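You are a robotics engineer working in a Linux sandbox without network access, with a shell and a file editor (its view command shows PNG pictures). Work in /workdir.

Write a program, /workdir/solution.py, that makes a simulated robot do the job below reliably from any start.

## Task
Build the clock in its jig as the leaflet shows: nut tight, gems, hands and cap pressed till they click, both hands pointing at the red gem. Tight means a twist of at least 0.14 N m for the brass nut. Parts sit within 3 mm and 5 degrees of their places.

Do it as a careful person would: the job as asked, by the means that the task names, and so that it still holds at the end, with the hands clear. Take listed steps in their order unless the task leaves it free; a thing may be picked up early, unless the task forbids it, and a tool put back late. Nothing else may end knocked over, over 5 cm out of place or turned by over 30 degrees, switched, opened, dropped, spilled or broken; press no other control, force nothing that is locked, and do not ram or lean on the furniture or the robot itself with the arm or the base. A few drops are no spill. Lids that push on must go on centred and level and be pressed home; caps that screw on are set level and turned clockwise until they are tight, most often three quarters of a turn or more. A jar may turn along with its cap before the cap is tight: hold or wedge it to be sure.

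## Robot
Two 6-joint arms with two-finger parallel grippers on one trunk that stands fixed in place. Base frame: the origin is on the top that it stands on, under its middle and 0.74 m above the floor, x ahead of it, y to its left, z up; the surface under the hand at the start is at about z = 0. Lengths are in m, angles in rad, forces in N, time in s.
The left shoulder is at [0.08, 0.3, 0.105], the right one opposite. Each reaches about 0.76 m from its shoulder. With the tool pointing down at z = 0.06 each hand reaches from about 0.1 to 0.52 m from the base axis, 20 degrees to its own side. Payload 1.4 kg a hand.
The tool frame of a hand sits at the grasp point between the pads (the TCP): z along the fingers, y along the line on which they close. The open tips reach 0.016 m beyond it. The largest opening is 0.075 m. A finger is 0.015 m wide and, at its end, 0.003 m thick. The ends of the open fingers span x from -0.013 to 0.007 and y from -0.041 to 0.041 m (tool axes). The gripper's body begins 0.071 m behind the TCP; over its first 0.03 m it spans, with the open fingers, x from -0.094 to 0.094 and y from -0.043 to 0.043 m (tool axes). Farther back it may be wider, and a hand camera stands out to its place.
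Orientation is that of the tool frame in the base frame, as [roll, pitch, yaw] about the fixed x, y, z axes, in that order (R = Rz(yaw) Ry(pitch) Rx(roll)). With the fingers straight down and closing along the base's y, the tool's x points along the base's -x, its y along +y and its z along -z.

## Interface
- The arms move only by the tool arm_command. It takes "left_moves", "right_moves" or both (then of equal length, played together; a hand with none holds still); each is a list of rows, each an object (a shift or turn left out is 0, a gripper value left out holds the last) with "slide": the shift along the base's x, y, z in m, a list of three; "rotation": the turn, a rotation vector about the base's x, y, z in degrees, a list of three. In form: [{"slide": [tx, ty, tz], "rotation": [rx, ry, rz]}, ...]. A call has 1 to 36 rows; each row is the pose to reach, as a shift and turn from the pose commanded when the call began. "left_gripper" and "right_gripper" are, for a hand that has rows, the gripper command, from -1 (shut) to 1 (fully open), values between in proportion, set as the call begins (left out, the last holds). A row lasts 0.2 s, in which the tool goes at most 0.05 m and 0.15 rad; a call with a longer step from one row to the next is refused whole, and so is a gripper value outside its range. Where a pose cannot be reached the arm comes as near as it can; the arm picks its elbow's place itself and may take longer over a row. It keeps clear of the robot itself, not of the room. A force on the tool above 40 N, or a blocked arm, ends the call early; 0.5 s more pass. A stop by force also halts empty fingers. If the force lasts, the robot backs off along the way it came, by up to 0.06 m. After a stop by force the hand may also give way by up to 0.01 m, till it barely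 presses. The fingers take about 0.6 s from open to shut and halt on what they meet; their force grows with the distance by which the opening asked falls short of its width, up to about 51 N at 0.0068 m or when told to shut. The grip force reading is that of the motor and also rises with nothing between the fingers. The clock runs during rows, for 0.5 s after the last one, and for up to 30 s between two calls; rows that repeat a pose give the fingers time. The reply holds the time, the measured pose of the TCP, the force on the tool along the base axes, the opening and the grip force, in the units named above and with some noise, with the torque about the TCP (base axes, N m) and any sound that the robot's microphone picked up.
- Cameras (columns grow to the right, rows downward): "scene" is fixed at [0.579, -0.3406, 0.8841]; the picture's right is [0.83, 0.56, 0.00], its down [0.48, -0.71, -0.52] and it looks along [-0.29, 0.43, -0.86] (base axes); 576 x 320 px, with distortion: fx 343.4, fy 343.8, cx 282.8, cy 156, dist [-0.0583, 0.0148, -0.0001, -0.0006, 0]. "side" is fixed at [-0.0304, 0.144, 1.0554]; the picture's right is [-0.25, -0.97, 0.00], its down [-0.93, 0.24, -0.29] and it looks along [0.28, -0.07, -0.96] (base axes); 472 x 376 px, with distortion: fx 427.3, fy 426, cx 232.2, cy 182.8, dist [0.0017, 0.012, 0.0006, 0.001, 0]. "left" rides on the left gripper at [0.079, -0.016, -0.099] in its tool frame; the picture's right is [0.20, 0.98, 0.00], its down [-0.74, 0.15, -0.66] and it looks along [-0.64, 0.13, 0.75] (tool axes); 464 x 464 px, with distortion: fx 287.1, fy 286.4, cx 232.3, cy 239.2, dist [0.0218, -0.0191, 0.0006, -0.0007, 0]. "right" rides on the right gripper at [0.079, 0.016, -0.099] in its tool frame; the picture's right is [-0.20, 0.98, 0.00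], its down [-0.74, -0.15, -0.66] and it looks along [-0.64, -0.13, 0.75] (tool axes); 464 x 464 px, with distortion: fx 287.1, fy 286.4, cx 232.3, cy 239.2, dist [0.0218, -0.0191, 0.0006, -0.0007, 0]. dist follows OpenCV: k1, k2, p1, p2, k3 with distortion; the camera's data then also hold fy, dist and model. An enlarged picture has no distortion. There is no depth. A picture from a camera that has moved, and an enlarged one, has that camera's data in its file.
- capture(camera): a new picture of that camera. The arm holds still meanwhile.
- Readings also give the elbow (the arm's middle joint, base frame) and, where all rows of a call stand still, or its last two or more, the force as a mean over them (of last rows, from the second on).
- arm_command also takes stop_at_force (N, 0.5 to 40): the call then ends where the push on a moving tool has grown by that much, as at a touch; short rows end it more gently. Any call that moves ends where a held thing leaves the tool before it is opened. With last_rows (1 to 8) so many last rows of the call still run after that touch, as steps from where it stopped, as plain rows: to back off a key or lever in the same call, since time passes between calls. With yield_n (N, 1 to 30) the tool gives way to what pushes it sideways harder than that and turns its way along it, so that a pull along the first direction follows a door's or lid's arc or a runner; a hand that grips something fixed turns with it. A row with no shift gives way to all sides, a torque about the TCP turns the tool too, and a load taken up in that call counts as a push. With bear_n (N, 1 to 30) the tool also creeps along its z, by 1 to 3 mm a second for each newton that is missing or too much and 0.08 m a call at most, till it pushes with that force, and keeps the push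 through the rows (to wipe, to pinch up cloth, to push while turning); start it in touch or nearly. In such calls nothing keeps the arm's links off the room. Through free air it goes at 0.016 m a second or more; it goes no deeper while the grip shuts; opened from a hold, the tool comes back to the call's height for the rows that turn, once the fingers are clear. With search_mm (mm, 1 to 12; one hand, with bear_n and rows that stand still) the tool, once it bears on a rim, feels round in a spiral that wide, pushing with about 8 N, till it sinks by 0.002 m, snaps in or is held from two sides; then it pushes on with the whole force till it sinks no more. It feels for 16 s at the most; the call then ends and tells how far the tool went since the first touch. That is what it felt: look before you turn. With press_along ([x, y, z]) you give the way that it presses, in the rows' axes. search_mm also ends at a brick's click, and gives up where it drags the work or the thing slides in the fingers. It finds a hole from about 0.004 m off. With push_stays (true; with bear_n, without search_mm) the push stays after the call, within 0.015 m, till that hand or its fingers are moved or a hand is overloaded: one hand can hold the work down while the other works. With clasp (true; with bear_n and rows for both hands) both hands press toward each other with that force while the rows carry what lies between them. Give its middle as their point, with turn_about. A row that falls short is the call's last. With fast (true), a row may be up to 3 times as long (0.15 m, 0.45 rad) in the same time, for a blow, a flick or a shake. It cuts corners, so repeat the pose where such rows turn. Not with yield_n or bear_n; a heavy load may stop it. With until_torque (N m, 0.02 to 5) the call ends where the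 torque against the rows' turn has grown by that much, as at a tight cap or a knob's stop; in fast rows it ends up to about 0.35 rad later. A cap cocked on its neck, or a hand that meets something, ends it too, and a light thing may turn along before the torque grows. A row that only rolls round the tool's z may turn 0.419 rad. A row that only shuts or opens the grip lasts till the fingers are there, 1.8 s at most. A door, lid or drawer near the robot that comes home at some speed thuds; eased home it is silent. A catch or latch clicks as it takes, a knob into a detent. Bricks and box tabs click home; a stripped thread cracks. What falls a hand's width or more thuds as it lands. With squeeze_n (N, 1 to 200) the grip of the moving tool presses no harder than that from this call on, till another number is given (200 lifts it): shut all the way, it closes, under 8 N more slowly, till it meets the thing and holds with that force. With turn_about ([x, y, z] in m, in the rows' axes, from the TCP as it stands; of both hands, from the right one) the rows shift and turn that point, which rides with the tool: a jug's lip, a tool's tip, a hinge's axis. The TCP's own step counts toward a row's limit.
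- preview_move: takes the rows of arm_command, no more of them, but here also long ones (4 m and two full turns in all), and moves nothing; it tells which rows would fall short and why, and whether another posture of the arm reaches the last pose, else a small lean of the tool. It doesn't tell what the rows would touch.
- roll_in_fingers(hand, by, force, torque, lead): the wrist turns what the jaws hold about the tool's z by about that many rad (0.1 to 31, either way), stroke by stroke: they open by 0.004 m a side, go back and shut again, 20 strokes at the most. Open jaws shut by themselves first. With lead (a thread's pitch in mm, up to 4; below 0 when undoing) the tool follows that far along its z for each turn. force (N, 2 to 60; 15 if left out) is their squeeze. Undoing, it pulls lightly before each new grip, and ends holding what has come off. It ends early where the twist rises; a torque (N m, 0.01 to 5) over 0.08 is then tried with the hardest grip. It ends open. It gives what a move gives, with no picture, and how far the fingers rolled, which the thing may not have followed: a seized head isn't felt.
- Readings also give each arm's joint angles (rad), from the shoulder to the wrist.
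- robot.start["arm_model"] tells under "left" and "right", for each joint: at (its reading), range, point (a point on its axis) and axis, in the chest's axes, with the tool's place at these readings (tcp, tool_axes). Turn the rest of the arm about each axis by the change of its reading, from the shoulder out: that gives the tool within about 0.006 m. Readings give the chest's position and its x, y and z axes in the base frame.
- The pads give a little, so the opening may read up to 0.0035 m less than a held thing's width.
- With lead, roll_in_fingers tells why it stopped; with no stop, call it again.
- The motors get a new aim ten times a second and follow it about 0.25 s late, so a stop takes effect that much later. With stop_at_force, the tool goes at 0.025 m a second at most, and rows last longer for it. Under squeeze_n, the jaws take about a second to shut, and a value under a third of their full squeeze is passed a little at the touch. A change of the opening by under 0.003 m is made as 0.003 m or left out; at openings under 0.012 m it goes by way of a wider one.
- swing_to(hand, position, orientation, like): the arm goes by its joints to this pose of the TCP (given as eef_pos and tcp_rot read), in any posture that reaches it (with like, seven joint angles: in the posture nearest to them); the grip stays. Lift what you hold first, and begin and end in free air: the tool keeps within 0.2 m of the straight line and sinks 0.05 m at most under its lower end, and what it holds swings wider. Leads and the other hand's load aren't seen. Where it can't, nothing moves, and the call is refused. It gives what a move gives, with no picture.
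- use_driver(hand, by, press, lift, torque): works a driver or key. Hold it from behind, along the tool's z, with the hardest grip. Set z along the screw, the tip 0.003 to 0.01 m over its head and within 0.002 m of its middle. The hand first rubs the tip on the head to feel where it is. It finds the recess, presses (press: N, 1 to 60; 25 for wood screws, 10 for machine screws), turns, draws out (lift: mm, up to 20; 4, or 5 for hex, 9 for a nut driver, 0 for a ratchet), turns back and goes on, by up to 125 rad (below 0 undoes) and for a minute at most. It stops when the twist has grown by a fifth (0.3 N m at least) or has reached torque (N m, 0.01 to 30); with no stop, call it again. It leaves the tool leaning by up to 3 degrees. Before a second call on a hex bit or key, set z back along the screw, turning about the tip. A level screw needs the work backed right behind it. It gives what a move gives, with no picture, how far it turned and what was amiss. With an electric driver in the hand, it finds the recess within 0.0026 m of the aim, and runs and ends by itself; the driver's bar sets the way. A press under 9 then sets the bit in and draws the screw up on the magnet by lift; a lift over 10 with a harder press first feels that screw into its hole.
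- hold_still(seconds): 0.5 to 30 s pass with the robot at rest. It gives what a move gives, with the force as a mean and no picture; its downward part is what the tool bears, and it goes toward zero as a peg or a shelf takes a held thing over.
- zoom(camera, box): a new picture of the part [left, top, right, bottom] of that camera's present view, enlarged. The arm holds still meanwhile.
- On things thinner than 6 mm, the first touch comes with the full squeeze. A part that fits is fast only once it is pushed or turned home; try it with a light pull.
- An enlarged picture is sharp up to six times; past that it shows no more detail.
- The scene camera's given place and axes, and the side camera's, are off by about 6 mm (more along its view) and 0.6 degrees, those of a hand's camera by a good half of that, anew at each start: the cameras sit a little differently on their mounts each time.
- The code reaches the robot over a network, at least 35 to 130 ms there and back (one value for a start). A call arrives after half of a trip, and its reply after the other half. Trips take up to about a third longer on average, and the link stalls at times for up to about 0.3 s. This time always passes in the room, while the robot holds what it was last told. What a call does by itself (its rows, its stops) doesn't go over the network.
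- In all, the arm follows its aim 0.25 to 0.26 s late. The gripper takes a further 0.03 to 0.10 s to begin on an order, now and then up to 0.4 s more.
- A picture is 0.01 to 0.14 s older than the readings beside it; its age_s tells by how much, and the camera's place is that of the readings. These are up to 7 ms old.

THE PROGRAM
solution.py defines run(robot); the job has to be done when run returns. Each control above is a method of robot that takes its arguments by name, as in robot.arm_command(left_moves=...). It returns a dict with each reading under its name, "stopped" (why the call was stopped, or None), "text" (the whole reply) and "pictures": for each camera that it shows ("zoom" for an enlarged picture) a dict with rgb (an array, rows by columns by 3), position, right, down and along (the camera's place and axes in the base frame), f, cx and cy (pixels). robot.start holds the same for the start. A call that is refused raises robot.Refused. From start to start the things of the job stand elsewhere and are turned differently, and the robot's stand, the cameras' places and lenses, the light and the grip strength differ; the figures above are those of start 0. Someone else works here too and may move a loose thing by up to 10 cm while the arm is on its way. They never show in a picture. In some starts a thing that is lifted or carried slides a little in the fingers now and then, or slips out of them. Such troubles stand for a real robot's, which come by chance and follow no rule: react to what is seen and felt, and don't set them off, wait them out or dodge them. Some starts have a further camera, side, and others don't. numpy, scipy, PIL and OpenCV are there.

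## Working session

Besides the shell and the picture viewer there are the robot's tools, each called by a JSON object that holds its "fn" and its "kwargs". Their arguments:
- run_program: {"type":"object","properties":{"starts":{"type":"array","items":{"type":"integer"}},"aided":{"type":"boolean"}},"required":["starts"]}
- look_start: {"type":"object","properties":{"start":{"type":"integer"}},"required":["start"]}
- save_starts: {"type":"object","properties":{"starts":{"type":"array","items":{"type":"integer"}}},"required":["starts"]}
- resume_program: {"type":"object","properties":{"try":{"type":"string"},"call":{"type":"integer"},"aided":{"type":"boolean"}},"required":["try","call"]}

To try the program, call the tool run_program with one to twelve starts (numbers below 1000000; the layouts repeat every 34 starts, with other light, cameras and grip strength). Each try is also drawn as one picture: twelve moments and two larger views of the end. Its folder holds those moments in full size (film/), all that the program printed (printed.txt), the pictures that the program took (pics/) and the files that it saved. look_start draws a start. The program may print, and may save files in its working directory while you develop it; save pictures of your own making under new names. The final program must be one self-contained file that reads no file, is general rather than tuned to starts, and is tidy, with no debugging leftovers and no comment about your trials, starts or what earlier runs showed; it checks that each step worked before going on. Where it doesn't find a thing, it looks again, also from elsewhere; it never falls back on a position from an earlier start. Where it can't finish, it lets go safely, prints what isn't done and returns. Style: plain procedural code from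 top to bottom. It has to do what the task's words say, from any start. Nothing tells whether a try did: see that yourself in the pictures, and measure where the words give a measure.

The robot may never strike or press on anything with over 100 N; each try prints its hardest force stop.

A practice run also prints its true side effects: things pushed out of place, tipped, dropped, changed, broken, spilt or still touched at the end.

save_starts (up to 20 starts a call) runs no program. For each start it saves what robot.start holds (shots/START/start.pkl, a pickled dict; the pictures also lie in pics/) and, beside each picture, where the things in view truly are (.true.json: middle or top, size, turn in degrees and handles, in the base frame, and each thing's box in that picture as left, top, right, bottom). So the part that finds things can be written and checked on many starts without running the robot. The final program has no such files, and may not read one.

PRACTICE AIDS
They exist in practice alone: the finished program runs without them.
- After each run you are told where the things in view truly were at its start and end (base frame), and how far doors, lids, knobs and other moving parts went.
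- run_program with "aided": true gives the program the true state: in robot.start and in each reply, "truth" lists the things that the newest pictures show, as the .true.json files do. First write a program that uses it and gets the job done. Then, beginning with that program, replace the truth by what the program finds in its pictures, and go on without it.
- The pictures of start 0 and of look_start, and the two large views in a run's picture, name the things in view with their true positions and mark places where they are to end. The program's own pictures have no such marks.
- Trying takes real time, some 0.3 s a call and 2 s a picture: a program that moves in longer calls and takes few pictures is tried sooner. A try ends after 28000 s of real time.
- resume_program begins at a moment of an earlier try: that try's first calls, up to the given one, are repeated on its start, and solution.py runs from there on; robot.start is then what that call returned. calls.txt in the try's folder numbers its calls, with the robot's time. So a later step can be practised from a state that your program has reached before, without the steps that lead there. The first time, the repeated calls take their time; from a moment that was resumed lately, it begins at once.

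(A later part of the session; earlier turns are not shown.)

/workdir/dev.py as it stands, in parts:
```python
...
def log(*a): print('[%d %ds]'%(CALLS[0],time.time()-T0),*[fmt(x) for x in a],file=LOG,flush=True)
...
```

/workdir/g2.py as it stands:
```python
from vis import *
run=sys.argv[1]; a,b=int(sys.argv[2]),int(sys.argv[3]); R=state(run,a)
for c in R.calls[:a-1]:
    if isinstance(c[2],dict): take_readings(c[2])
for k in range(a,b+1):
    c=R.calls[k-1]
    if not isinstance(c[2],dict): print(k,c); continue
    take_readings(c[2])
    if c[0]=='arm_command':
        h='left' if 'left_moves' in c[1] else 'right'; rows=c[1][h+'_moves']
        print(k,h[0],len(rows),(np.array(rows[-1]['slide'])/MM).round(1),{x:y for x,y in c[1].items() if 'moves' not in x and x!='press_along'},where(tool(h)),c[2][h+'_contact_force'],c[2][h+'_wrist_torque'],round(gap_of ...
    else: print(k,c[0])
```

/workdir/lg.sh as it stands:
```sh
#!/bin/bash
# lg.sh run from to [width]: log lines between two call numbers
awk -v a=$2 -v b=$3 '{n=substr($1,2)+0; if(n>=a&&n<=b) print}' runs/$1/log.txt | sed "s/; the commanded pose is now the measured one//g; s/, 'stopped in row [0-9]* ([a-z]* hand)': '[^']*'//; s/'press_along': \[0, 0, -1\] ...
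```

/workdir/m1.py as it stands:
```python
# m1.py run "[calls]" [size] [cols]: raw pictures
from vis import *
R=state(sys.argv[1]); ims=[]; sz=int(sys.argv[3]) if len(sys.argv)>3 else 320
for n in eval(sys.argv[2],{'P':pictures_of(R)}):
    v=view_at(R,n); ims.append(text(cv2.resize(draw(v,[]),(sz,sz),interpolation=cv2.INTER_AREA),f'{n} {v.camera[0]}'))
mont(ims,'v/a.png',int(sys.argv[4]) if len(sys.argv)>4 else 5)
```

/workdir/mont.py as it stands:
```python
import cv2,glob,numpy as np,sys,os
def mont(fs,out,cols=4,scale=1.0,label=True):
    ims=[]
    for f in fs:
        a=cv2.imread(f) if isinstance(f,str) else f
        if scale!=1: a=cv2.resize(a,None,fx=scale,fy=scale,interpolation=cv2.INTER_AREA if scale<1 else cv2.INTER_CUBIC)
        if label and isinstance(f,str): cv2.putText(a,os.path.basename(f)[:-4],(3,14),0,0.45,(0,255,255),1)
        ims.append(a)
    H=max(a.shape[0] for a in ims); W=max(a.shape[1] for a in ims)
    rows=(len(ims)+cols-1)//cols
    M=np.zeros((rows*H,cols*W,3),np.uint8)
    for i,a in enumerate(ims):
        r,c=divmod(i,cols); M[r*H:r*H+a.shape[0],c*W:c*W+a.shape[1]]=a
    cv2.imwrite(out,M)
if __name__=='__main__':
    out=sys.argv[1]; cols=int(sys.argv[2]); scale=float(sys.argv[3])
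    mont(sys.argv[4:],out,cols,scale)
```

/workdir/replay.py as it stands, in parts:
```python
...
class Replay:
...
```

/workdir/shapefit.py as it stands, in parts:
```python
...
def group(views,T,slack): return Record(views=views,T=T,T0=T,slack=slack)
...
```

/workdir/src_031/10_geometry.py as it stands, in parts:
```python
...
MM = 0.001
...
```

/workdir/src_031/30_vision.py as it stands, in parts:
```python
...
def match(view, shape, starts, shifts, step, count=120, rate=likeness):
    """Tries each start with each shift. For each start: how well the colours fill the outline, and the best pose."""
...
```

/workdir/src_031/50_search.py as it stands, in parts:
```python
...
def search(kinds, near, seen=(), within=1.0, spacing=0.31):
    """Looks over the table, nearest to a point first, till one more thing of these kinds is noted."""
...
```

View /workdir/v/a.png

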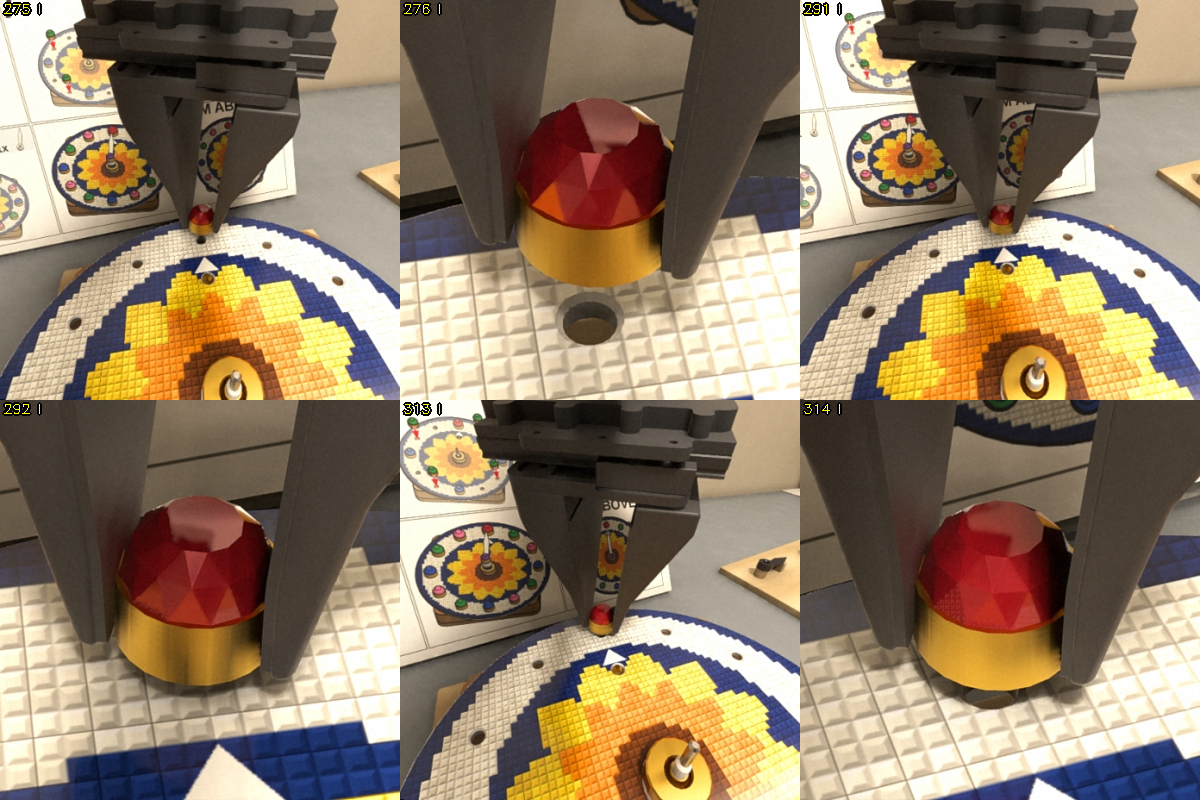

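```bash
cd /workdir && cat > u1.py <<'EOF'
from vis import *
import re
R=Replay('033_start9')
r=R.calls[313][2]
for t in r['truth']: print(t)
print(R.calls[312][2]['truth'][:3])
EOF
python3 u1.py | cut -c1-330
```

```text
{'name': 'clock movement', 'centre': [0.331, 0.13, 0.047], 'size': [0.054, 0.06, 0.054], 'yaw': -92.0, 'tilt': 0, 'foot_top_z': [0.02, 0.075]}
{'name': 'rubber washer', 'centre': [0.338, 0.13, 0.038], 'size': [0.024, 0.024, 0.004], 'yaw': -73.0, 'tilt': 0, 'foot_top_z': [0.036, 0.04]}
{'name': 'clock dial', 'centre': [0.337, 0.13, 0.042], 'size': [0.19, 0.19, 0.004], 'yaw': -92.0, 'tilt': 0, 'foot_top_z': [0.04, 0.044]}
{'name': 'steel washer', 'centre': [0.337, 0.131, 0.045], 'size': [0.022, 0.022, 0.002], 'yaw': -93.0, 'tilt': 0, 'foot_top_z': [0.044, 0.046]}
{'name': 'brass nut', 'centre': [0.337, 0.13, 0.05], 'size': [0.022, 0.022, 0.008], 'yaw': -28.0, 'tilt': 0, 'foot_top_z': [0.046, 0.053]}
{'name': 'hour hand', 'centre': [0.47, -0.097, 0.022], 'size': [0.014, 0.049, 0.008], 'yaw': -172.0, 'tilt': 0, 'foot_top_z': [0.018, 0.026]}
{'name': 'minute hand', 'centre': [0.486, -0.206, 0.022], 'size': [0.014, 0.069, 0.008], 'yaw': -171.0, 'tilt': 0, 'foot_top_z': [0.018, 0.026]}
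{'name': 'green gem', 'centre': [0.191, -0.089, 0.008], 'size': [0.016, 0.016, 0.017], 'yaw': -38.0, 'tilt': 31, 'foot_top_z': [-0.005, 0.021]}
{'name': 'pink gem', 'centre': [0.332, -0.125, 0.017], 'size': [0.016, 0.016, 0.017], 'yaw': -90.0, 'tilt': 0, 'foot_top_z': [0.008, 0.026]}
{'name': 'blue gem', 'centre': [0.133, 0.006, 0.008], 'size': [0.016, 0.016, 0.017], 'yaw': -49.0, 'tilt': 31, 'foot_top_z': [-0.004, 0.02]}
{'name': 'green gem', 'centre': [0.152, -0.089, 0.009], 'size': [0.016, 0.016, 0.017], 'yaw': 90.0, 'tilt': 0, 'foot_top_z': [0.0, 0.017]}
{'name': 'pink gem', 'centre': [0.215, -0.216, 0.009], 'size': [0.016, 0.016, 0.017], 'yaw': -174.0, 'tilt': 0, 'foot_top_z': [0.0, 0.017]}
{'name': 'blue gem', 'centre': [0.332, -0.085, 0.017], 'size': [0.016, 0.016, 0.017], 'yaw': -90.0, 'tilt': 0, 'foot_top_z': [0.008, 0.026]}
{'name': 'green gem', 'centre': [0.171, -0.164, 0.009], 'size': [0.016, 0.016, 0.017], 'yaw': 78.0, 'tilt': 0, 'foot_top_z': [0.0, 0.017]}
{'name': 'pink gem', 'centre': [0.207, -0.001, 0.009], 'size': [0.016, 0.016, 0.017], 'yaw': 90.0, 'tilt': 0, 'foot_top_z': [0.0, 0.017]}
{'name': 'blue gem', 'centre': [0.294, -0.226, 0.009], 'size': [0.016, 0.016, 0.017], 'yaw': -59.0, 'tilt': 0, 'foot_top_z': [0.0, 0.017]}
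[{'name': 'clock movement', 'centre': [0.331, 0.13, 0.047], 'size': [0.054, 0.06, 0.054], 'yaw': -92.0, 'tilt': 0, 'foot_top_z': [0.02, 0.075]}, {'name': 'rubber washer', 'centre': [0.338, 0.13, 0.038], 'size': [0.024, 0.024, 0.004], 'yaw': -73.0, 'tilt': 0, 'foot_top_z': [0.036, 0.04]}, {'name': 'clock dial', 'centre': [0.337, 
```

```bash
cd /workdir && cat > u2.py <<'EOF'
import re,glob,sys
for d in sorted(glob.glob('runs/03[13]_start*')):
    L=open(d+'/log.txt').read().split('\n'); out=[]; kind=None; hand='?'
    for l in L:
        m=re.search(r'\] plan (\w+ ?\w*) \(.*?\) (left|right)',l)
        if m: kind,hand=m.group(1),m.group(2)[0]
        if not kind or 'gem' not in kind: continue
        m=re.search(r'touched at \[(.*?)\]',l)
        if m: out.append(' %s%.1f'%(hand,float(m.group(1).split(',')[2])))
        if 'pressed to' in l: out[-1]+='p'
        if 'rubbed to' in l: out[-1]+='r'
        m=re.search(r'no click at \[(.*?)\]',l)
        if m: out[-1]+='X%.1f'%float(m.group(1).split(',')[2])
        m=re.search(r'lies \w+ gem \((\S+) (\S+) (\S+)',l)
        if m and out: out[-1]+='=%s'%m.group(3)
    print(d[5:],''.join(out))
EOF
python3 u2.py
```

```text
031_start0 
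031_start1  l2.4rp=0.9 r2.4prp=1.9 l2.9rp=2.0
031_start14 
031_start16  l0.3rprprpX1.4=3.0=1.3 l2.2p=0.8 r3.6rp=2.3
031_start19  r3.0rprp=2.8 r1.8rprprpX1.8 r0.6rprprp=2.0 r-0.3p=0.6 l1.2rp=1.3 r0.5rprprp=1.3 r-0.7p=2.5 r0.5rp=3.1 r1.4rp=3.2 r2.4rprp=2.5 r1.5rprp=0.9 r0.1p=2.9
031_start2  l2.4p=2.7 l1.1p=2.4 l2.1rp=1.0 l2.7p=1.3 l2.2p=2.1 l1.6p=0.3 l2.6p=1.4
031_start20  l2.8rp=2.5 l2.2rp=2.4 l2.6rprprpX2.5=1.4=0.5 r0.3rp=3.3 l3.0rp=2.0 l3.8prprpX5.3 l2.0p=1.0 l1.0p=1.2 l1.9rp=2.1 l5.2prprpX6.0 l1.6r=1.6 l2.9p=1.5 l2.6p=3.2 l3.6rp=2.2
031_start25 
031_start27  l2.7p=2.0 r-0.4p=1.8 r0.3p=1.9 l0.1r=1.6 l2.5rp=2.5 l3.8prprpX4.9 l2.7rp=1.3 r0.5rprprpX1.7=2.7=2.5 r2.0rpr=2.3 l2.2p=1.9 r-0.0p=1.4 r-0.1rp=3.0
031_start3  l2.0p=2.2 l2.7p=1.1 l1.9rp=1.3 l1.7p=1.2 l2.0p=1.2 l1.5rp=2.0 l1.5rp=0.8 l2.4p=2.3 l1.5p=0.3 l1.0rp=1.6 l2.2rp=2.0 l2.3p=1.2
031_start6  l0.8p=2.2 l1.5p=0.5 l1.4p=1.6 l2.4rp=2.1 l0.9rp=0.8 l1.4p=1.6 l3.7rprp=2.2 l0.6p=1.1 l0.8p=2.4 l2.0p=1.0 l3.3rprp=1.0 l0.3=2.3
031_start9 
033_start10  l3.3prprpX3.7=3.1=2.2 l3.9rp=2.9 l2.8p=2.0
033_start14  l1.0rp=2.5 r-0.4p=1.1 l1.9rprp=1.8 l0.8p=-0.1 l1.6p=1.9 l2.6p=1.3 l1.8rp=2.5 l0.3rp=1.3 l1.8p=2.1 r-0.9p=1.3 l1.3p=1.5
033_start15  l3.7prp=2.8 l1.9prp=0.9 l2.3rp=1.7
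033_start16  l-0.2rp=0.9 l1.5p=2.0
033_start17  l1.7rprprpX2.7 l2.7rprp=2.1 l0.0p=2.1 l0.8p=0.9 l1.6rp=1.7 l0.5p=1.4 l-0.5p=2.1 l2.6prp=3.3 l0.4p=2.4 l0.2p=2.3 l0.9
033_start25  l5.0prprpX6.2 l5.2prprpX6.1 l4.2rprprpX6.0 l2.4p=2.6 l2.5rp=1.9 l4.8prprpX6.4 l3.1rp=0.9 l4.3prp=1.7 l2.8p=2.5 l4.4prprpX5.4 l2.1p=0.7
033_start28  l2.2p=0.6 l1.3rp=2.1 l1.7p=1.9 r-0.9rp=1.5 l0.9p=2.1 l1.8p=2.6
033_start3  l2.5p=2.3 l2.6p=3.3 l1.2p=1.3 l2.1p=2.2 l1.5rp=1.5 l-0.3=2.4 l1.7rp=1.9
033_start30  l2.5rp=1.4 l1.1p=0.7 l2.4rp=2.4 l2.5rp=2.2 l1.8rp=2.1 l2.2p=2.6 l3.2p=0.7 l2.4rp=1.3 l1.8rp=1.6 l1.8p=1.5 l3.1rp=1.7
033_start31  l1.6p=0.3 l1.4rp=1.5 l0.7p=3.3 l1.7p=2.0 l0.8=2.6 l1.8p=2.3 l3.2rprp=0.9 l2.5prprpX2.1=3.4=1.1 l0.4r=1.4 l1.4p=2.4
033_start4  l6.7rprprpX4.2=2.8=2.2 l1.7rprprpX3.3=2.9=2.0 l1.6p=0.6 l1.8p=2.3 l1.0rp=0.8 l0.3=2.2 l1.1rp=0.8 l1.8rprprpX2.8=2.4=2.0 l2.2rp=0.5 l1.0p=1.4 l4.1rprprp=2.1 l2.0rp=2.2
033_start9  l5.9rprprpX6.1 l4.5prprpX5.8 l3.3rp=1.7 r2.7rprp=0.5 r1.0rp=2.5 l4.3prprp=1.5 l5.4prprpX5.7 l6.0prprpX6.1 l5.3rprprp=2.3 r0.8rprprpX1.9=2.9=1.0 l3.6rp=1.8 l5.3prprpX5.7 l3.1rp=2.9 l1.9r=2.1 r-0.1rp=0.9 l5.3prprpX5.6 l5.0prprpX5.6 l5.2rprprpX5.1 l5.1prprpX5.5 l3.5rp=2.1 l2.8rp=3.2
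```

```bash
cd /workdir && cat > u3.py <<'EOF'
from vis import *
import re
for d in sorted(glob.glob('runs/03[13]_start*')):
    R=Replay(d[5:]); out=[]; kind=None
    if 'truth' not in R.start: continue
    for l in open(d+'/log.txt'):
        m=re.search(r'\] plan (\w+ ?\w*) \(.*?\) (left|right)',l)
        if m: kind,hand=m.group(1),m.group(2)[0]
        if not kind or 'gem' not in kind: continue
        m=re.match(r'\[(\d+) \d+s\] (off|no click at) \[(.*?)\]',l)
        if m:
            est=np.array(eval(m.group(3))); tr=R.calls[int(m.group(1))-1][2].get('truth') or []
            dial=[t for t in tr if t['name']=='clock dial']
            g=[t for t in tr if 'gem' in t['name'] and t['centre'][2]>0.0505 ]
            if len(g)==1 and dial:
                r=np.hypot(*(np.array(g[0]['centre'])-dial[0]['centre'])[:2])/MM-76
                out.append((hand,est[2]-(g[0]['centre'][2]/MM-48.7)))
    for h in 'lr':
        e=np.array([x for a,x in out if a==h])
        if len(e): print(d[5:],h,len(e),'mean %.1f sd %.1f'%(e.mean(),e.std()),e.round(1)[:16])
EOF
python3 u3.py
```

```text
033_start10 l 2 mean 1.7 sd 0.4 [2.1 1.3]
033_start14 l 6 mean -0.1 sd 0.8 [-0.3  0.4  0.6 -1.1 -1.2  0.8]
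033_start14 r 1 mean -1.0 sd 0.0 [-1.]
033_start15 l 1 mean 1.3 sd 0.0 [1.3]
033_start16 l 2 mean 0.8 sd 0.1 [0.9 0.7]
033_start17 l 6 mean -0.9 sd 0.7 [-1.   0.3 -0.6 -1.5 -1.9 -0.9]
033_start25 l 9 mean 1.4 sd 0.4 [1.5 1.5 1.7 2.1 1.7 1.1 0.7 1.1 1.4]
033_start28 l 4 mean 0.1 sd 0.3 [ 0.3  0.3 -0.4  0.3]
033_start3 l 6 mean 0.6 sd 0.7 [ 1.4  1.7  0.6 -0.4  0.1  0.2]
033_start30 l 8 mean 1.3 sd 0.9 [0.1 1.5 0.1 2.4 1.2 0.7 2.1 2.2]
033_start31 l 7 mean 0.3 sd 0.5 [ 0.7 -0.2 -0.5  0.3  0.2  1.3  0.3]
033_start4 l 10 mean 0.6 sd 0.4 [1.  0.  0.5 0.3 0.2 1.5 0.5 0.6 0.7 0.9]
033_start9 l 11 mean 2.1 sd 0.5 [1.3 1.7 2.4 2.8 2.8 2.  2.  1.4 1.6 2.3 2.3]
033_start9 r 7 mean -0.9 sd 0.4 [-0.6 -0.2 -1.3 -1.3 -1.4 -0.4 -1. ]
```

```bash
cd /workdir && ./lg.sh 033_start9 385 420 150; ./lg.sh 033_start25 45 100 170
```

```text
[385 1645s]   > preview_move {} {'every row is in reach': ''}
[386 1645s]   > preview_move {} {'every row is in reach': ''}
[387 1645s]   > preview_move {} {'every row is in reach': ''}
[388 1646s] plan blue gem (139.9 1.9 4.1 y-60.4 t30.9) left (142.7 -2.9 23.4 y119.6 t179.1) lean 30.0 direct True rough False 0.55 gap 31.0
[394 1661s] inspect left blue gem (139.7 0.6 3.6 y-84.9 t28.5) q 0.78 s 0.9 moved [-0.3,-1.2,-0.5] sunk 0.57
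[395 1662s] things 25
[396 1662s]   > preview_move {} {'every row is in reach': ''}
[399 1665s] arrived True r[-0.2,0.2,0.1] s[-0.4,0.8,-0.0]
[400 1667s] gap blue gem 7 16.7
[401 1669s] gap blue gem 200 15.8
[403 1671s] in hand blue gem q 0.52 s 0.6 r[9.0,-14.8,-2.1] s[2.5,-0.1,-5.7] [7.7,0.6,9.7]
[403 1671s] TROUBLE blue gem the blue gem cannot reach its seat as it is held
[404 1673s] TROUBLE blue gem the blue gem cannot reach its seat as it is held
[405 1675s] lay (274.1 -78.8 32.0 y119.6 t141.0) (275.1 -80.7 16.1 y-84.6 t30.2)
[408 1681s] in hand blue gem q 0.55 s 0.55 r[8.6,5.5,-1.7] s[0.7,-1.1,-0.5] [8.0,0.1,9.5]
[410 1687s] laid r[-0.6,-0.5,0.2] s[3.1,-0.1,1.1] (277.0 -80.8 17.2 y-83.4 t29.6) [-1.5,0.3,2.9]
[413 1691s] inspect left blue gem (280.0 -84.5 17.2 y23.6 t30.9) q 0.55 s 0.57 moved [4.3,-4.3,-0.1] sunk -1.05
[413 1691s] RESULT blue gem (280.0 -84.5 16.1 y23.6 t30.9) ('blue gem',31,[0.008,0.032])
[413 1693s] plan blue gem (333.6 -101.5 12.0 y0.7 t0.1) right (332.1 -102.5 31.4 y-146.4 t164.9) lean 15.0 direct True rough False 0.64 gap 31.0
[417 1706s] inspect right blue gem (333.0 -103.7 13.9 y2.2 t1.2) q 0.58 s 0.71 moved [-0.7,-2.2,1.9] sunk -1.91
[47 333s] inspect left movement (216.6 441.5 -0.3 y75.6 t1.3) q 0.71 s 0.77 moved [0.2,2.0,-0.9] sunk 1.15
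[48 335s]   > preview_move {} {'every row is in reach': ''}
[50 337s] arrived True r[-0.1,-0.3,-0.3] s[-0.4,-0.2,-0.3]
[51 340s] gap movement 7 7.1
[52 341s] gap movement 200 7.1
[55 351s] TROUBLE movement something is in the way of the left hand
[59 358s] TROUBLE movement something is in the way of the left hand
[60 361s] lay (139.9 19.4 35.4 y75.9 t180.0) (140.0 19.9 0.1 y-74.4 t0.1)
[62 369s] in hand movement q 0.36 s 0.54 r[-2.1,-1.7,-4.1] s[-0.2,0.6,4.3] [1.2,-0.3,14.6]
[63 371s] TROUBLE movement something is in the way of the left hand
[67 383s] host base q 0.54 r[-0.3,0.6,0.2] s[-1.1,0.3,-0.4]
[68 385s] in hand movement q 0.44 s 0.62 r[0.5,-20.1,3.0] s[-9.4,-0.4,1.3] [0.4,-0.3,17.7]
[68 385s] off [11.2,-5.7,30.9] 20.95
[69 388s]   > arm_command {} {'left hand out of rea': 't 4 at its end (1 is at the shoulder); short by 0.001 m and 0.052 rad)'}
[70 390s]   > arm_command {} {'left hand out of rea': 't 4 at its end (1 is at the shoulder); short by 0.006 m and 0.035 rad)'}
[71 391s]   > arm_command {} {'left hand out of rea': 't 4 at its end (1 is at the shoulder); short by 0.006 m and 0.035 rad)'}
[72 392s]   > arm_command {} {'left hand out of rea': 't 4 at its end (1 is at the shoulder); short by 0.007 m and 0.035 rad)'}
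[73 393s]   > arm_command {} {'left hand out of rea': 't 4 at its end (1 is at the shoulder); short by 0.006 m and 0.035 rad)'}
[74 394s]   > arm_command {} {'left hand out of rea': 't 4 at its end (1 is at the shoulder); short by 0.006 m and 0.035 rad)'}
[75 395s]   > arm_command {} {'left hand out of rea': 't 4 at its end (1 is at the shoulder); short by 0.006 m and 0.035 rad)'}
[76 397s]   > arm_command {} {'left hand out of rea': 't 4 at its end (1 is at the shoulder); short by 0.008 m and 0.035 rad)'}
[77 398s]   > arm_command {} {'left hand out of rea': 't 4 at its end (1 is at the shoulder); short by 0.007 m and 0.035 rad)'}
[78 399s]   > arm_command {} {'left hand out of rea': 't 4 at its end (1 is at the shoulder); short by 0.007 m and 0.017 rad)'}
[78 399s] settled [-4.1,1.3,23.2]
[79 401s] host base q 0.53 r[0.1,0.1,-0.2] s[-1.0,-1.2,1.0]
[80 403s] in hand movement q 0.51 s 0.68 r[-1.7,-14.1,0.9] s[-6.4,0.8,-2.1] [-0.6,0.0,18.7]
[80 403s] off [3.4,-1.3,21.6] 15.39
[81 405s]   > arm_command {} {'left hand out of rea': 't 4 at its end (1 is at the shoulder); short by 0.004 m and 0.087 rad)'}
[82 406s]   > arm_command {} {'left hand out of rea': 't 4 at its end (1 is at the shoulder); short by 0.005 m and 0.087 rad)'}
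[83 407s]   > arm_command {} {'left hand out of rea': 't 4 at its end (1 is at the shoulder); short by 0.003 m and 0.087 rad)'}
[84 408s]   > arm_command {} {'left hand out of rea': 't 4 at its end (1 is at the shoulder); short by 0.004 m and 0.087 rad)'}
[85 409s]   > arm_command {} {'left hand out of rea': 't 4 at its end (1 is at the shoulder); short by 0.004 m and 0.087 rad)'}
[86 410s]   > arm_command {} {'left hand out of rea': 't 4 at its end (1 is at the shoulder); short by 0.005 m and 0.087 rad)'}
[86 410s] TROUBLE in set_in the left hand does not get to its aim True
[86 410s] TROUBLE movement the left hand does not get to its aim
[87 411s]   > arm_command {} {'left hand out of rea': 'int 4 at its end (1 is at the shoulder); short by 0.007 m and 0.0 rad)'}
[87 411s] lay (185.2 90.7 42.1 y63.0 t144.0) (190.8 99.5 1.6 y-87.7 t2.2)
[89 421s] in hand movement q 0.58 s 0.71 r[1.9,9.7,0.9] s[0.5,-1.3,2.4] [-3.7,-0.3,18.8]
[95 436s] laid r[-1.6,0.2,0.5] s[-0.9,-3.0,9.2] (189.4 97.5 8.8 y-86.6 t8.0) [0.2,1.7,3.5]
[98 440s] inspect left movement (187.2 92.1 1.2 y-88.4 t0.5) q 0.69 s 0.4 moved [-0.2,-2.6,-7.4] sunk -0.95
[98 440s] RESULT movement (187.2 92.1 0.3 y-88.4 t0.5) ('clock movement',0,[0.0,0.055])
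[99 442s]   > preview_move {} {'every row is in reach': ''}
[99 442s] plan movement (187.2 92.1 0.3 y-88.4 t0.5) left (187.3 91.6 35.3 y76.6 t179.5) lean 0.0 direct True rough False -0.11 gap 28.0
```

```bash
cd /workdir && ./lg.sh 033_start25 40 46 200;  python3 g2.py 033_start25 48 66 | cut -c1-200; python3 m1.py 033_start25 "[47,62,67,68]" 400 4; ./lg.sh 033_start14 450 490 150
```

```text
[42 302s] survey [('base','(331.8 223.9 0.0 y-1.1 t0.0)'),('tray','(281.8 -11.6 0.0 y-1.1 t0.0)'),('dial','(386.5 476.8 30.0 y4.1 t0.0)'),('board','(438.9 -42.3 0.0 y1.7 t0.0)'),('rubber washer','(402
[42 302s] CHECKPOINT survey
[43 321s]   > preview_move {} {'every row is in reach': ''}
[43 321s] plan movement (216.0 439.6 0.6 y76.1 t0.7) left (215.9 439.5 35.6 y-134.0 t179.3) lean 0.0 direct True rough False 0.03 gap 28.0
48 preview_move
49 l 4 [  2.3   2.  -13.8] {} (216.3 441.3 46.6 y-134.1 t179.1) [0.0, 0.2, 0.0] [-0.02, 0.02, -0.03] 28.5  
50 l 4 [ -0.4   0.2 -11.8] {} (216.4 441.7 35.0 y-134.1 t178.9) [0.8, 0.5, 1.3] [-0.06, 0.0, 0.03] 28.5  
51 l 3 [0. 0. 0.] {'squeeze_n': 7, 'left_gripper': -1.0} (215.3 442.4 34.3 y-134.1 t179.0) [-2.0, -2.2, 1.8] [0.02, -0.03, -0.03] 7.1  
52 l 3 [0. 0. 0.] {'squeeze_n': 200, 'left_gripper': -1.0} (215.4 442.4 34.3 y-134.1 t179.0) [-1.0, -0.6, 1.5] [0.03, -0.01, 0.0] 7.1  
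53 l 4 [ 0.2 -0.  21.9] {} (217.3 443.1 54.1 y-134.2 t178.7) [-0.5, -0.6, -2.0] [0.04, 0.02, 0.01] 3.7  
54 l 20 [ 123.2 -217.7   32. ] {} (334.5 221.8 90.7 y150.0 t179.0) [-0.8, -0.1, 15.2] [-0.11, -0.14, 0.04] 3.7  
55 l 3 [-2.2  1.8 -5.4] {} (332.4 222.4 88.4 y149.6 t179.5) [2.1, -3.0, 27.1] [-0.12, -0.16, 0.1] 3.7  
56 l 5 [ 0.1  0.2 30. ] {} (330.6 224.4 108.3 y149.0 t179.0) [-0.9, -1.2, -0.7] [-0.01, 0.0, 0.01] 3.7  
57 l 7 [  1.6  -0.9 -22.9] {} (329.7 225.2 90.9 y148.9 t179.9) [-0.3, 0.7, 5.5] [-0.13, 0.07, 0.02] 3.7  
58 l 3 [ 2.6 -1.6 -5.6] {} (330.1 225.1 89.0 y148.8 t179.2) [0.2, -0.6, 15.8] [-0.25, 0.16, -0.02] 3.7  
59 l 3 [ 2.2 -1.4 -3.7] {} (329.6 224.6 87.9 y148.8 t179.2) [2.3, 0.8, 23.2] [-0.3, 0.19, -0.03] 3.7  
60 l 5 [ 0.1  0.2 30. ] {} (336.4 220.3 107.9 y148.9 t179.5) [-0.8, 0.2, -1.4] [-0.03, -0.04, 0.0] 3.7  
61 l 17 [-192.  -208.4  -46.9] {} (138.3 20.8 58.6 y77.1 t179.5) [-0.2, 1.1, -1.3] [0.02, -0.01, 0.0] 3.7  
62 zoom
63 l 4 [  2.2   0.  -17. ] {} (138.3 24.7 49.9 y76.6 t179.6) [-2.9, -2.1, 23.8] [-0.13, 0.05, 0.02] 3.7  
64 l 5 [ 0.3  0.4 29.9] {} (140.2 19.3 68.7 y76.0 t179.6) [-1.0, -0.5, -2.1] [-0.05, -0.01, 0.03] 3.7  
65 l 20 [188.6 211.6  17.2] {} (337.8 224.0 92.8 y144.0 t177.8) [-1.7, 0.4, -0.7] [0.04, -0.01, -0.03] 3.7  
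66 l 3 [-4.2 -0.3 -3.3] {} (336.1 224.8 91.8 y144.9 t177.8) [2.6, -1.3, 7.5] [0.06, -0.19, -0.05] 3.7  
[454 1714s] inspect left blue gem (80.2 46.0 3.0 y76.6 t29.9) q 0.55 s 0.79 moved [-0.5,-2.9,-1.0] sunk 1.11
[455 1715s] things 21
[456 1716s]   > preview_move {} {'every row is in reach': ''}
[460 1719s] TROUBLE blue gem something is in the way of the left hand
[463 1721s]   > preview_move {} {'every row is in reach': ''}
[464 1722s]   > preview_move {} {'every row is in reach': ''}
[465 1722s]   > preview_move {} {'every row is in reach': ''}
[466 1722s]   > preview_move {} {'every row is in reach': ''}
[467 1723s]   > preview_move {} {'every row is in reach': ''}
[468 1723s]   > preview_move {} {'every row is in reach': ''}
[469 1723s]   > preview_move {} {'every row is in reach': ''}
[471 1724s]   > preview_move {} {'every row is in reach': ''}
[471 1724s] plan blue gem (80.2 46.0 4.1 y76.6 t29.9) left (81.2 54.9 20.1 y100.9 t150.1) lean 0.0 direct True rough False 0.68 gap 31.0
[473 1726s] inspect left blue gem (80.5 47.9 5.2 y74.2 t30.8) q 0.56 s 0.76 moved [0.4,1.9,1.0] sunk -1.08
[474 1728s] things 21
[475 1730s]   > preview_move {} {'every row is in reach': ''}
[480 1734s] TROUBLE blue gem something is in the way of the left hand
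[482 1736s]   > preview_move {} {'every row is in reach': ''}
[483 1736s]   > preview_move {} {'every row is in reach': ''}
[484 1737s]   > preview_move {} {'every row is in reach': ''}
[485 1737s]   > preview_move {} {'every row is in reach': ''}
[486 1737s]   > preview_move {} {'every row is in reach': ''}
[487 1737s]   > preview_move {} {'every row is in reach': ''}
[488 1738s]   > preview_move {} {'every row is in reach': ''}
[490 1738s]   > preview_move {} {'every row is in reach': ''}
[490 1738s] plan blue gem (80.5 47.9 4.1 y74.2 t30.8) left (82.6 52.9 23.3 y96.6 t172.4) lean -30.0 direct True rough False 0.93 gap 31.0
```

View /workdir/v/a.png

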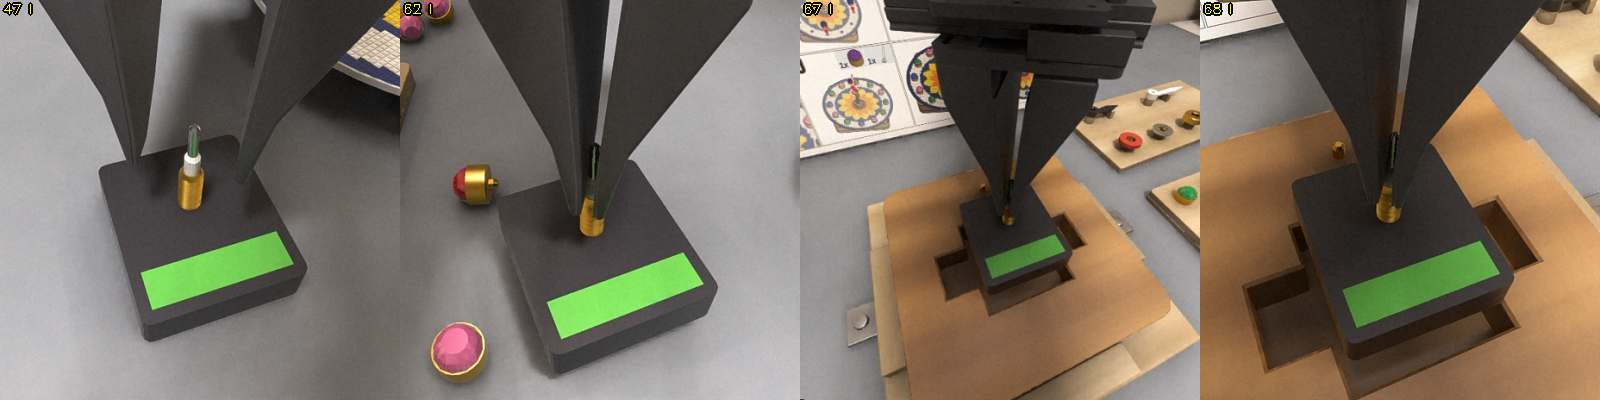

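```bash
cd /workdir && ./lg.sh 033_start14 440 453 150 | grep -v preview;  python3 g2.py 033_start14 452 462 | cut -c1-200;  python3 g2.py 033_start14 475 481 | cut -c1-200; ./lg.sh 033_start14 490 520 150 | grep -v preview; python3 m1.py 033_start14 "[p for p in P if 453<p<500]" 330 4
```

```text
[448 1699s] plan blue gem (80.8 48.8 4.1 y88.1 t31.1) left (81.1 58.1 19.9 y105.6 t148.9) lean 0.0 direct True rough False 0.59 gap 31.0
452 l 36 [  24.3 -563.4 -122.5] {} (80.0 60.7 42.7 y105.7 t148.9) [0.7, 0.4, 1.1] [0.07, 0.01, 0.01] 31.0  
453 l 2 [0. 0. 0.] {} (80.0 60.6 42.6 y105.8 t148.9) [1.0, 0.9, 0.2] [0.05, 0.06, 0.01] 31.0  
454 zoom
455 capture
456 preview_move
457 l 4 [  1.7  -5.7 -12.2] {} (82.1 56.8 28.7 y101.0 t150.6) [-0.4, 1.6, -0.8] [0.06, 0.01, 0.05] 31.0  
458 l 3 [-0.9 -1.9  2.4] {} (81.6 53.7 31.7 y101.0 t149.9) [-1.4, 2.7, -0.7] [0.05, -0.01, 0.01] 31.0  
459 l 4 [ -0.6   0.8 -12.7] {} (79.8 57.5 20.5 y100.8 t150.7) [-0.6, 4.6, 15.2] [0.24, -0.26, 0.1] 31.0  
460 l 3 [ 1.4 -2.6 -1.3] {} (79.7 57.8 19.1 y100.7 t150.9) [0.0, 7.7, 20.2] [0.3, -0.29, 0.14] 30.8  
461 l 5 [ 0.2  0.8 30. ] {} (81.1 49.6 47.0 y100.7 t148.8) [-0.5, 0.9, -1.7] [-0.03, 0.0, 0.0] 31.0  
462 preview_move
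475 preview_move
476 l 4 [  0.4   3.7 -11.8] {} (81.3 62.1 29.1 y101.1 t150.5) [0.0, -0.9, 0.7] [0.02, 0.01, -0.01] 31.0  
477 l 3 [ 0.3 -4.9  3.2] {} (81.7 57.3 31.6 y100.8 t149.2) [0.4, -1.4, -0.6] [0.05, -0.01, -0.02] 31.0  
478 l 4 [ -0.1  -0.6 -11.7] {} (81.3 58.2 21.2 y100.7 t149.4) [0.6, 2.2, 9.3] [0.12, -0.15, 0.06] 31.0  
479 l 3 [ 0.4 -1.2 -1.2] {} (82.0 58.4 20.8 y100.9 t149.5) [-0.3, 7.3, 17.2] [0.22, -0.26, 0.11] 30.8  
480 l 3 [-0.4 -1.4 -0.8] {} (81.4 58.7 19.8 y100.8 t149.6) [0.2, 8.5, 19.0] [0.3, -0.32, 0.14] 30.8  
481 l 5 [ 0.1  0.8 30. ] {} (82.3 51.0 47.8 y100.7 t147.7) [0.1, -0.6, -2.0] [-0.03, -0.02, 0.04] 31.0  
[490 1738s] plan blue gem (80.5 47.9 4.1 y74.2 t30.8) left (82.6 52.9 23.3 y96.6 t172.4) lean -30.0 direct True rough False 0.93 gap 31.0
[492 1742s] inspect left blue gem (80.3 50.9 4.1 y127.0 t26.5) q 0.73 s 0.71 moved [-0.9,2.7,0.1] sunk 0.09
[493 1744s] things 21
[499 1750s] arrived True r[-0.1,-0.1,-0.1] s[-0.1,0.7,0.8]
[500 1752s] gap blue gem 7 16.1
[501 1753s] gap blue gem 200 15.4
[503 1755s] in hand blue gem q 0.58 s 0.41 r[2.4,-4.0,1.6] s[-0.5,-0.2,-0.0] [-2.4,0.0,14.9]
[505 1762s] host dial q 0.51 r[0.3,0.0,-0.1] s[2.8,2.9,0.9]
[506 1763s] in hand blue gem q 0.57 s 0.57 r[0.9,-0.4,0.6] s[-0.5,-0.2,0.6] [-2.9,-0.1,15.5]
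[506 1763s] off [-5.2,3.3,11.6] 1.48
[508 1765s] settled [1.1,-0.0,11.7]
[509 1766s] host dial q 0.51 r[0.0,-0.0,-0.1] s[-0.5,-1.1,0.2]
[510 1767s] in hand blue gem q 0.61 s 0.6 r[0.8,0.4,0.5] s[-0.1,-0.0,0.2] [-3.1,-0.1,15.8]
[510 1767s] off [1.1,0.5,11.4] 1.31
[512 1771s] settled [0.3,-0.2,6.3]
[513 1780s] touched at [3.0,-1.6,1.9] [-1.3,-0.8,4.2]
[514 1786s] rubbed to [2.6,-1.6,1.4] [-2.2,0.1,6.6]
[515 1795s] pressed to [5.0,-0.9,-1.7] [-14.8,-11.4,28.6]
[516 1801s] relaxed to [-0.6,-1.3,3.7] [0.1,0.1,-2.2]
[517 1813s] rubbed to [2.0,-1.6,1.4] [-0.7,0.5,5.2]
[518 1828s]   > arm_command {'bear_n': 28,} {'heard': 'snap'}
[518 1828s] pressed to [5.4,-0.5,-2.5] [-12.7,-10.9,27.3]
[519 1836s] relaxed to [1.1,-0.4,2.0] [1.3,0.9,-2.5]
```

View /workdir/v/a.png

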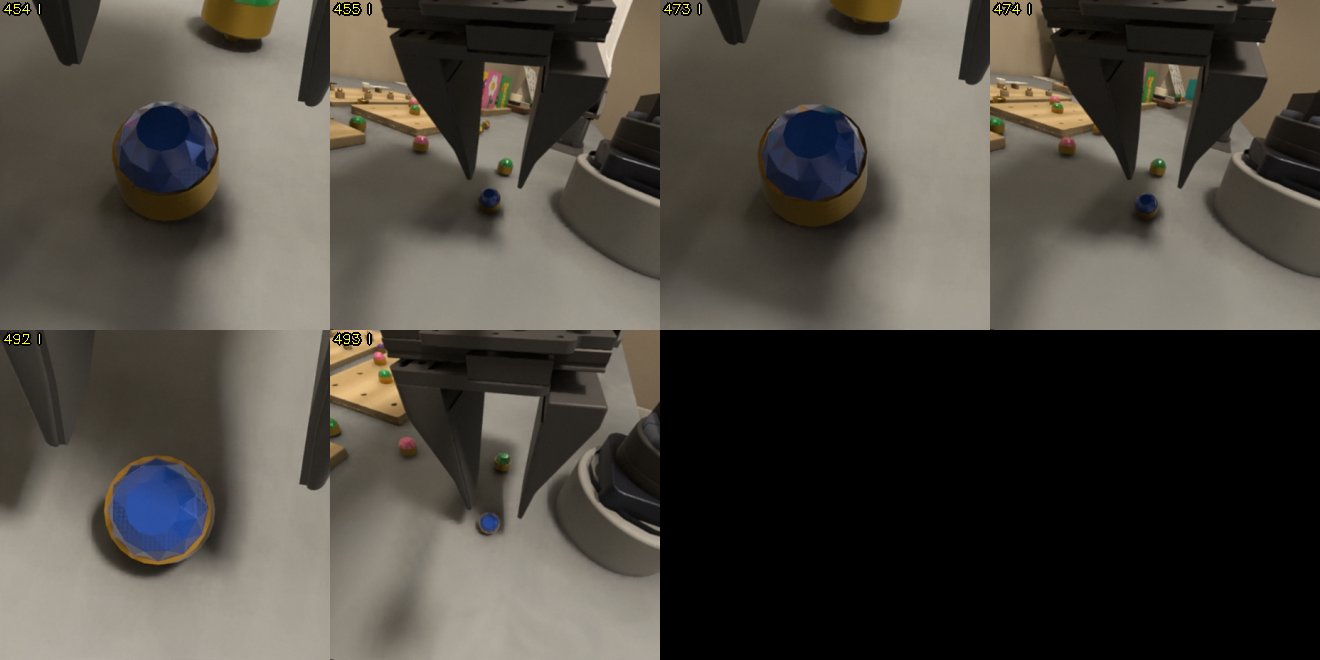

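```bash
cd /workdir && cat > u4.py <<'EOF'
# u4.py run kind x y calls : truth of the nearest such thing
from vis import *
R=Replay(sys.argv[1]); kind=sys.argv[2]; p=np.array([float(sys.argv[3]),float(sys.argv[4])])*MM; last=None
for n in range(int(sys.argv[5]),int(sys.argv[6])+1):
    r=R.calls[n-1][2]
    tr=[t for t in (r.get('truth') or []) if kind in t['name']] if isinstance(r,dict) else []
    if tr:
        t=min(tr,key=lambda t:np.linalg.norm(np.array(t['centre'][:2])-p)); s=(t['name'],t['centre'],t['yaw'],t['tilt'])
        if s!=last: print(n,*s)
        last=s
EOF
python3 u4.py 033_start14 blue 80 46 440 504; grep -h "arrived" runs/033_start*/log.txt | wc -l; cat > u5.py <<'EOF'
from vis import *
import re
# vertical force on arrival at picks, by tool tilt
rows=[]
for d in sorted(glob.glob('runs/033_start*')):
    R=Replay(d[5:]); kind=None
    for l in open(d+'/log.txt'):
        m=re.search(r'\] plan (\w+ ?\w*) \((\S+) (\S+) (\S+) \S+ t(\S+)\) (left|right) \(.* t(\S+)\)',l)
        if m: kind,hand,z,t,tt=m.group(1),m.group(6),float(m.group(4)),float(m.group(5)),float(m.group(7))
        m=re.match(r'\[(\d+) \d+s\] arrived',l)
        if m:
            f=R.calls[int(m.group(1))-1][2][hand+'_contact_force'][2]
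            if f>5: print(d[5:],m.group(1),kind,hand,z,t,tt,f)
EOF
python3 u5.py | awk '{print}' | head -60
```

```text
191
033_start10 330 blue gem left 12.0 0.4 179.6 9.0
033_start16 315 blue gem left 12.0 0.1 179.9 5.3
033_start9 1068 minute hand left 0.0 0.3 179.7 5.1
```

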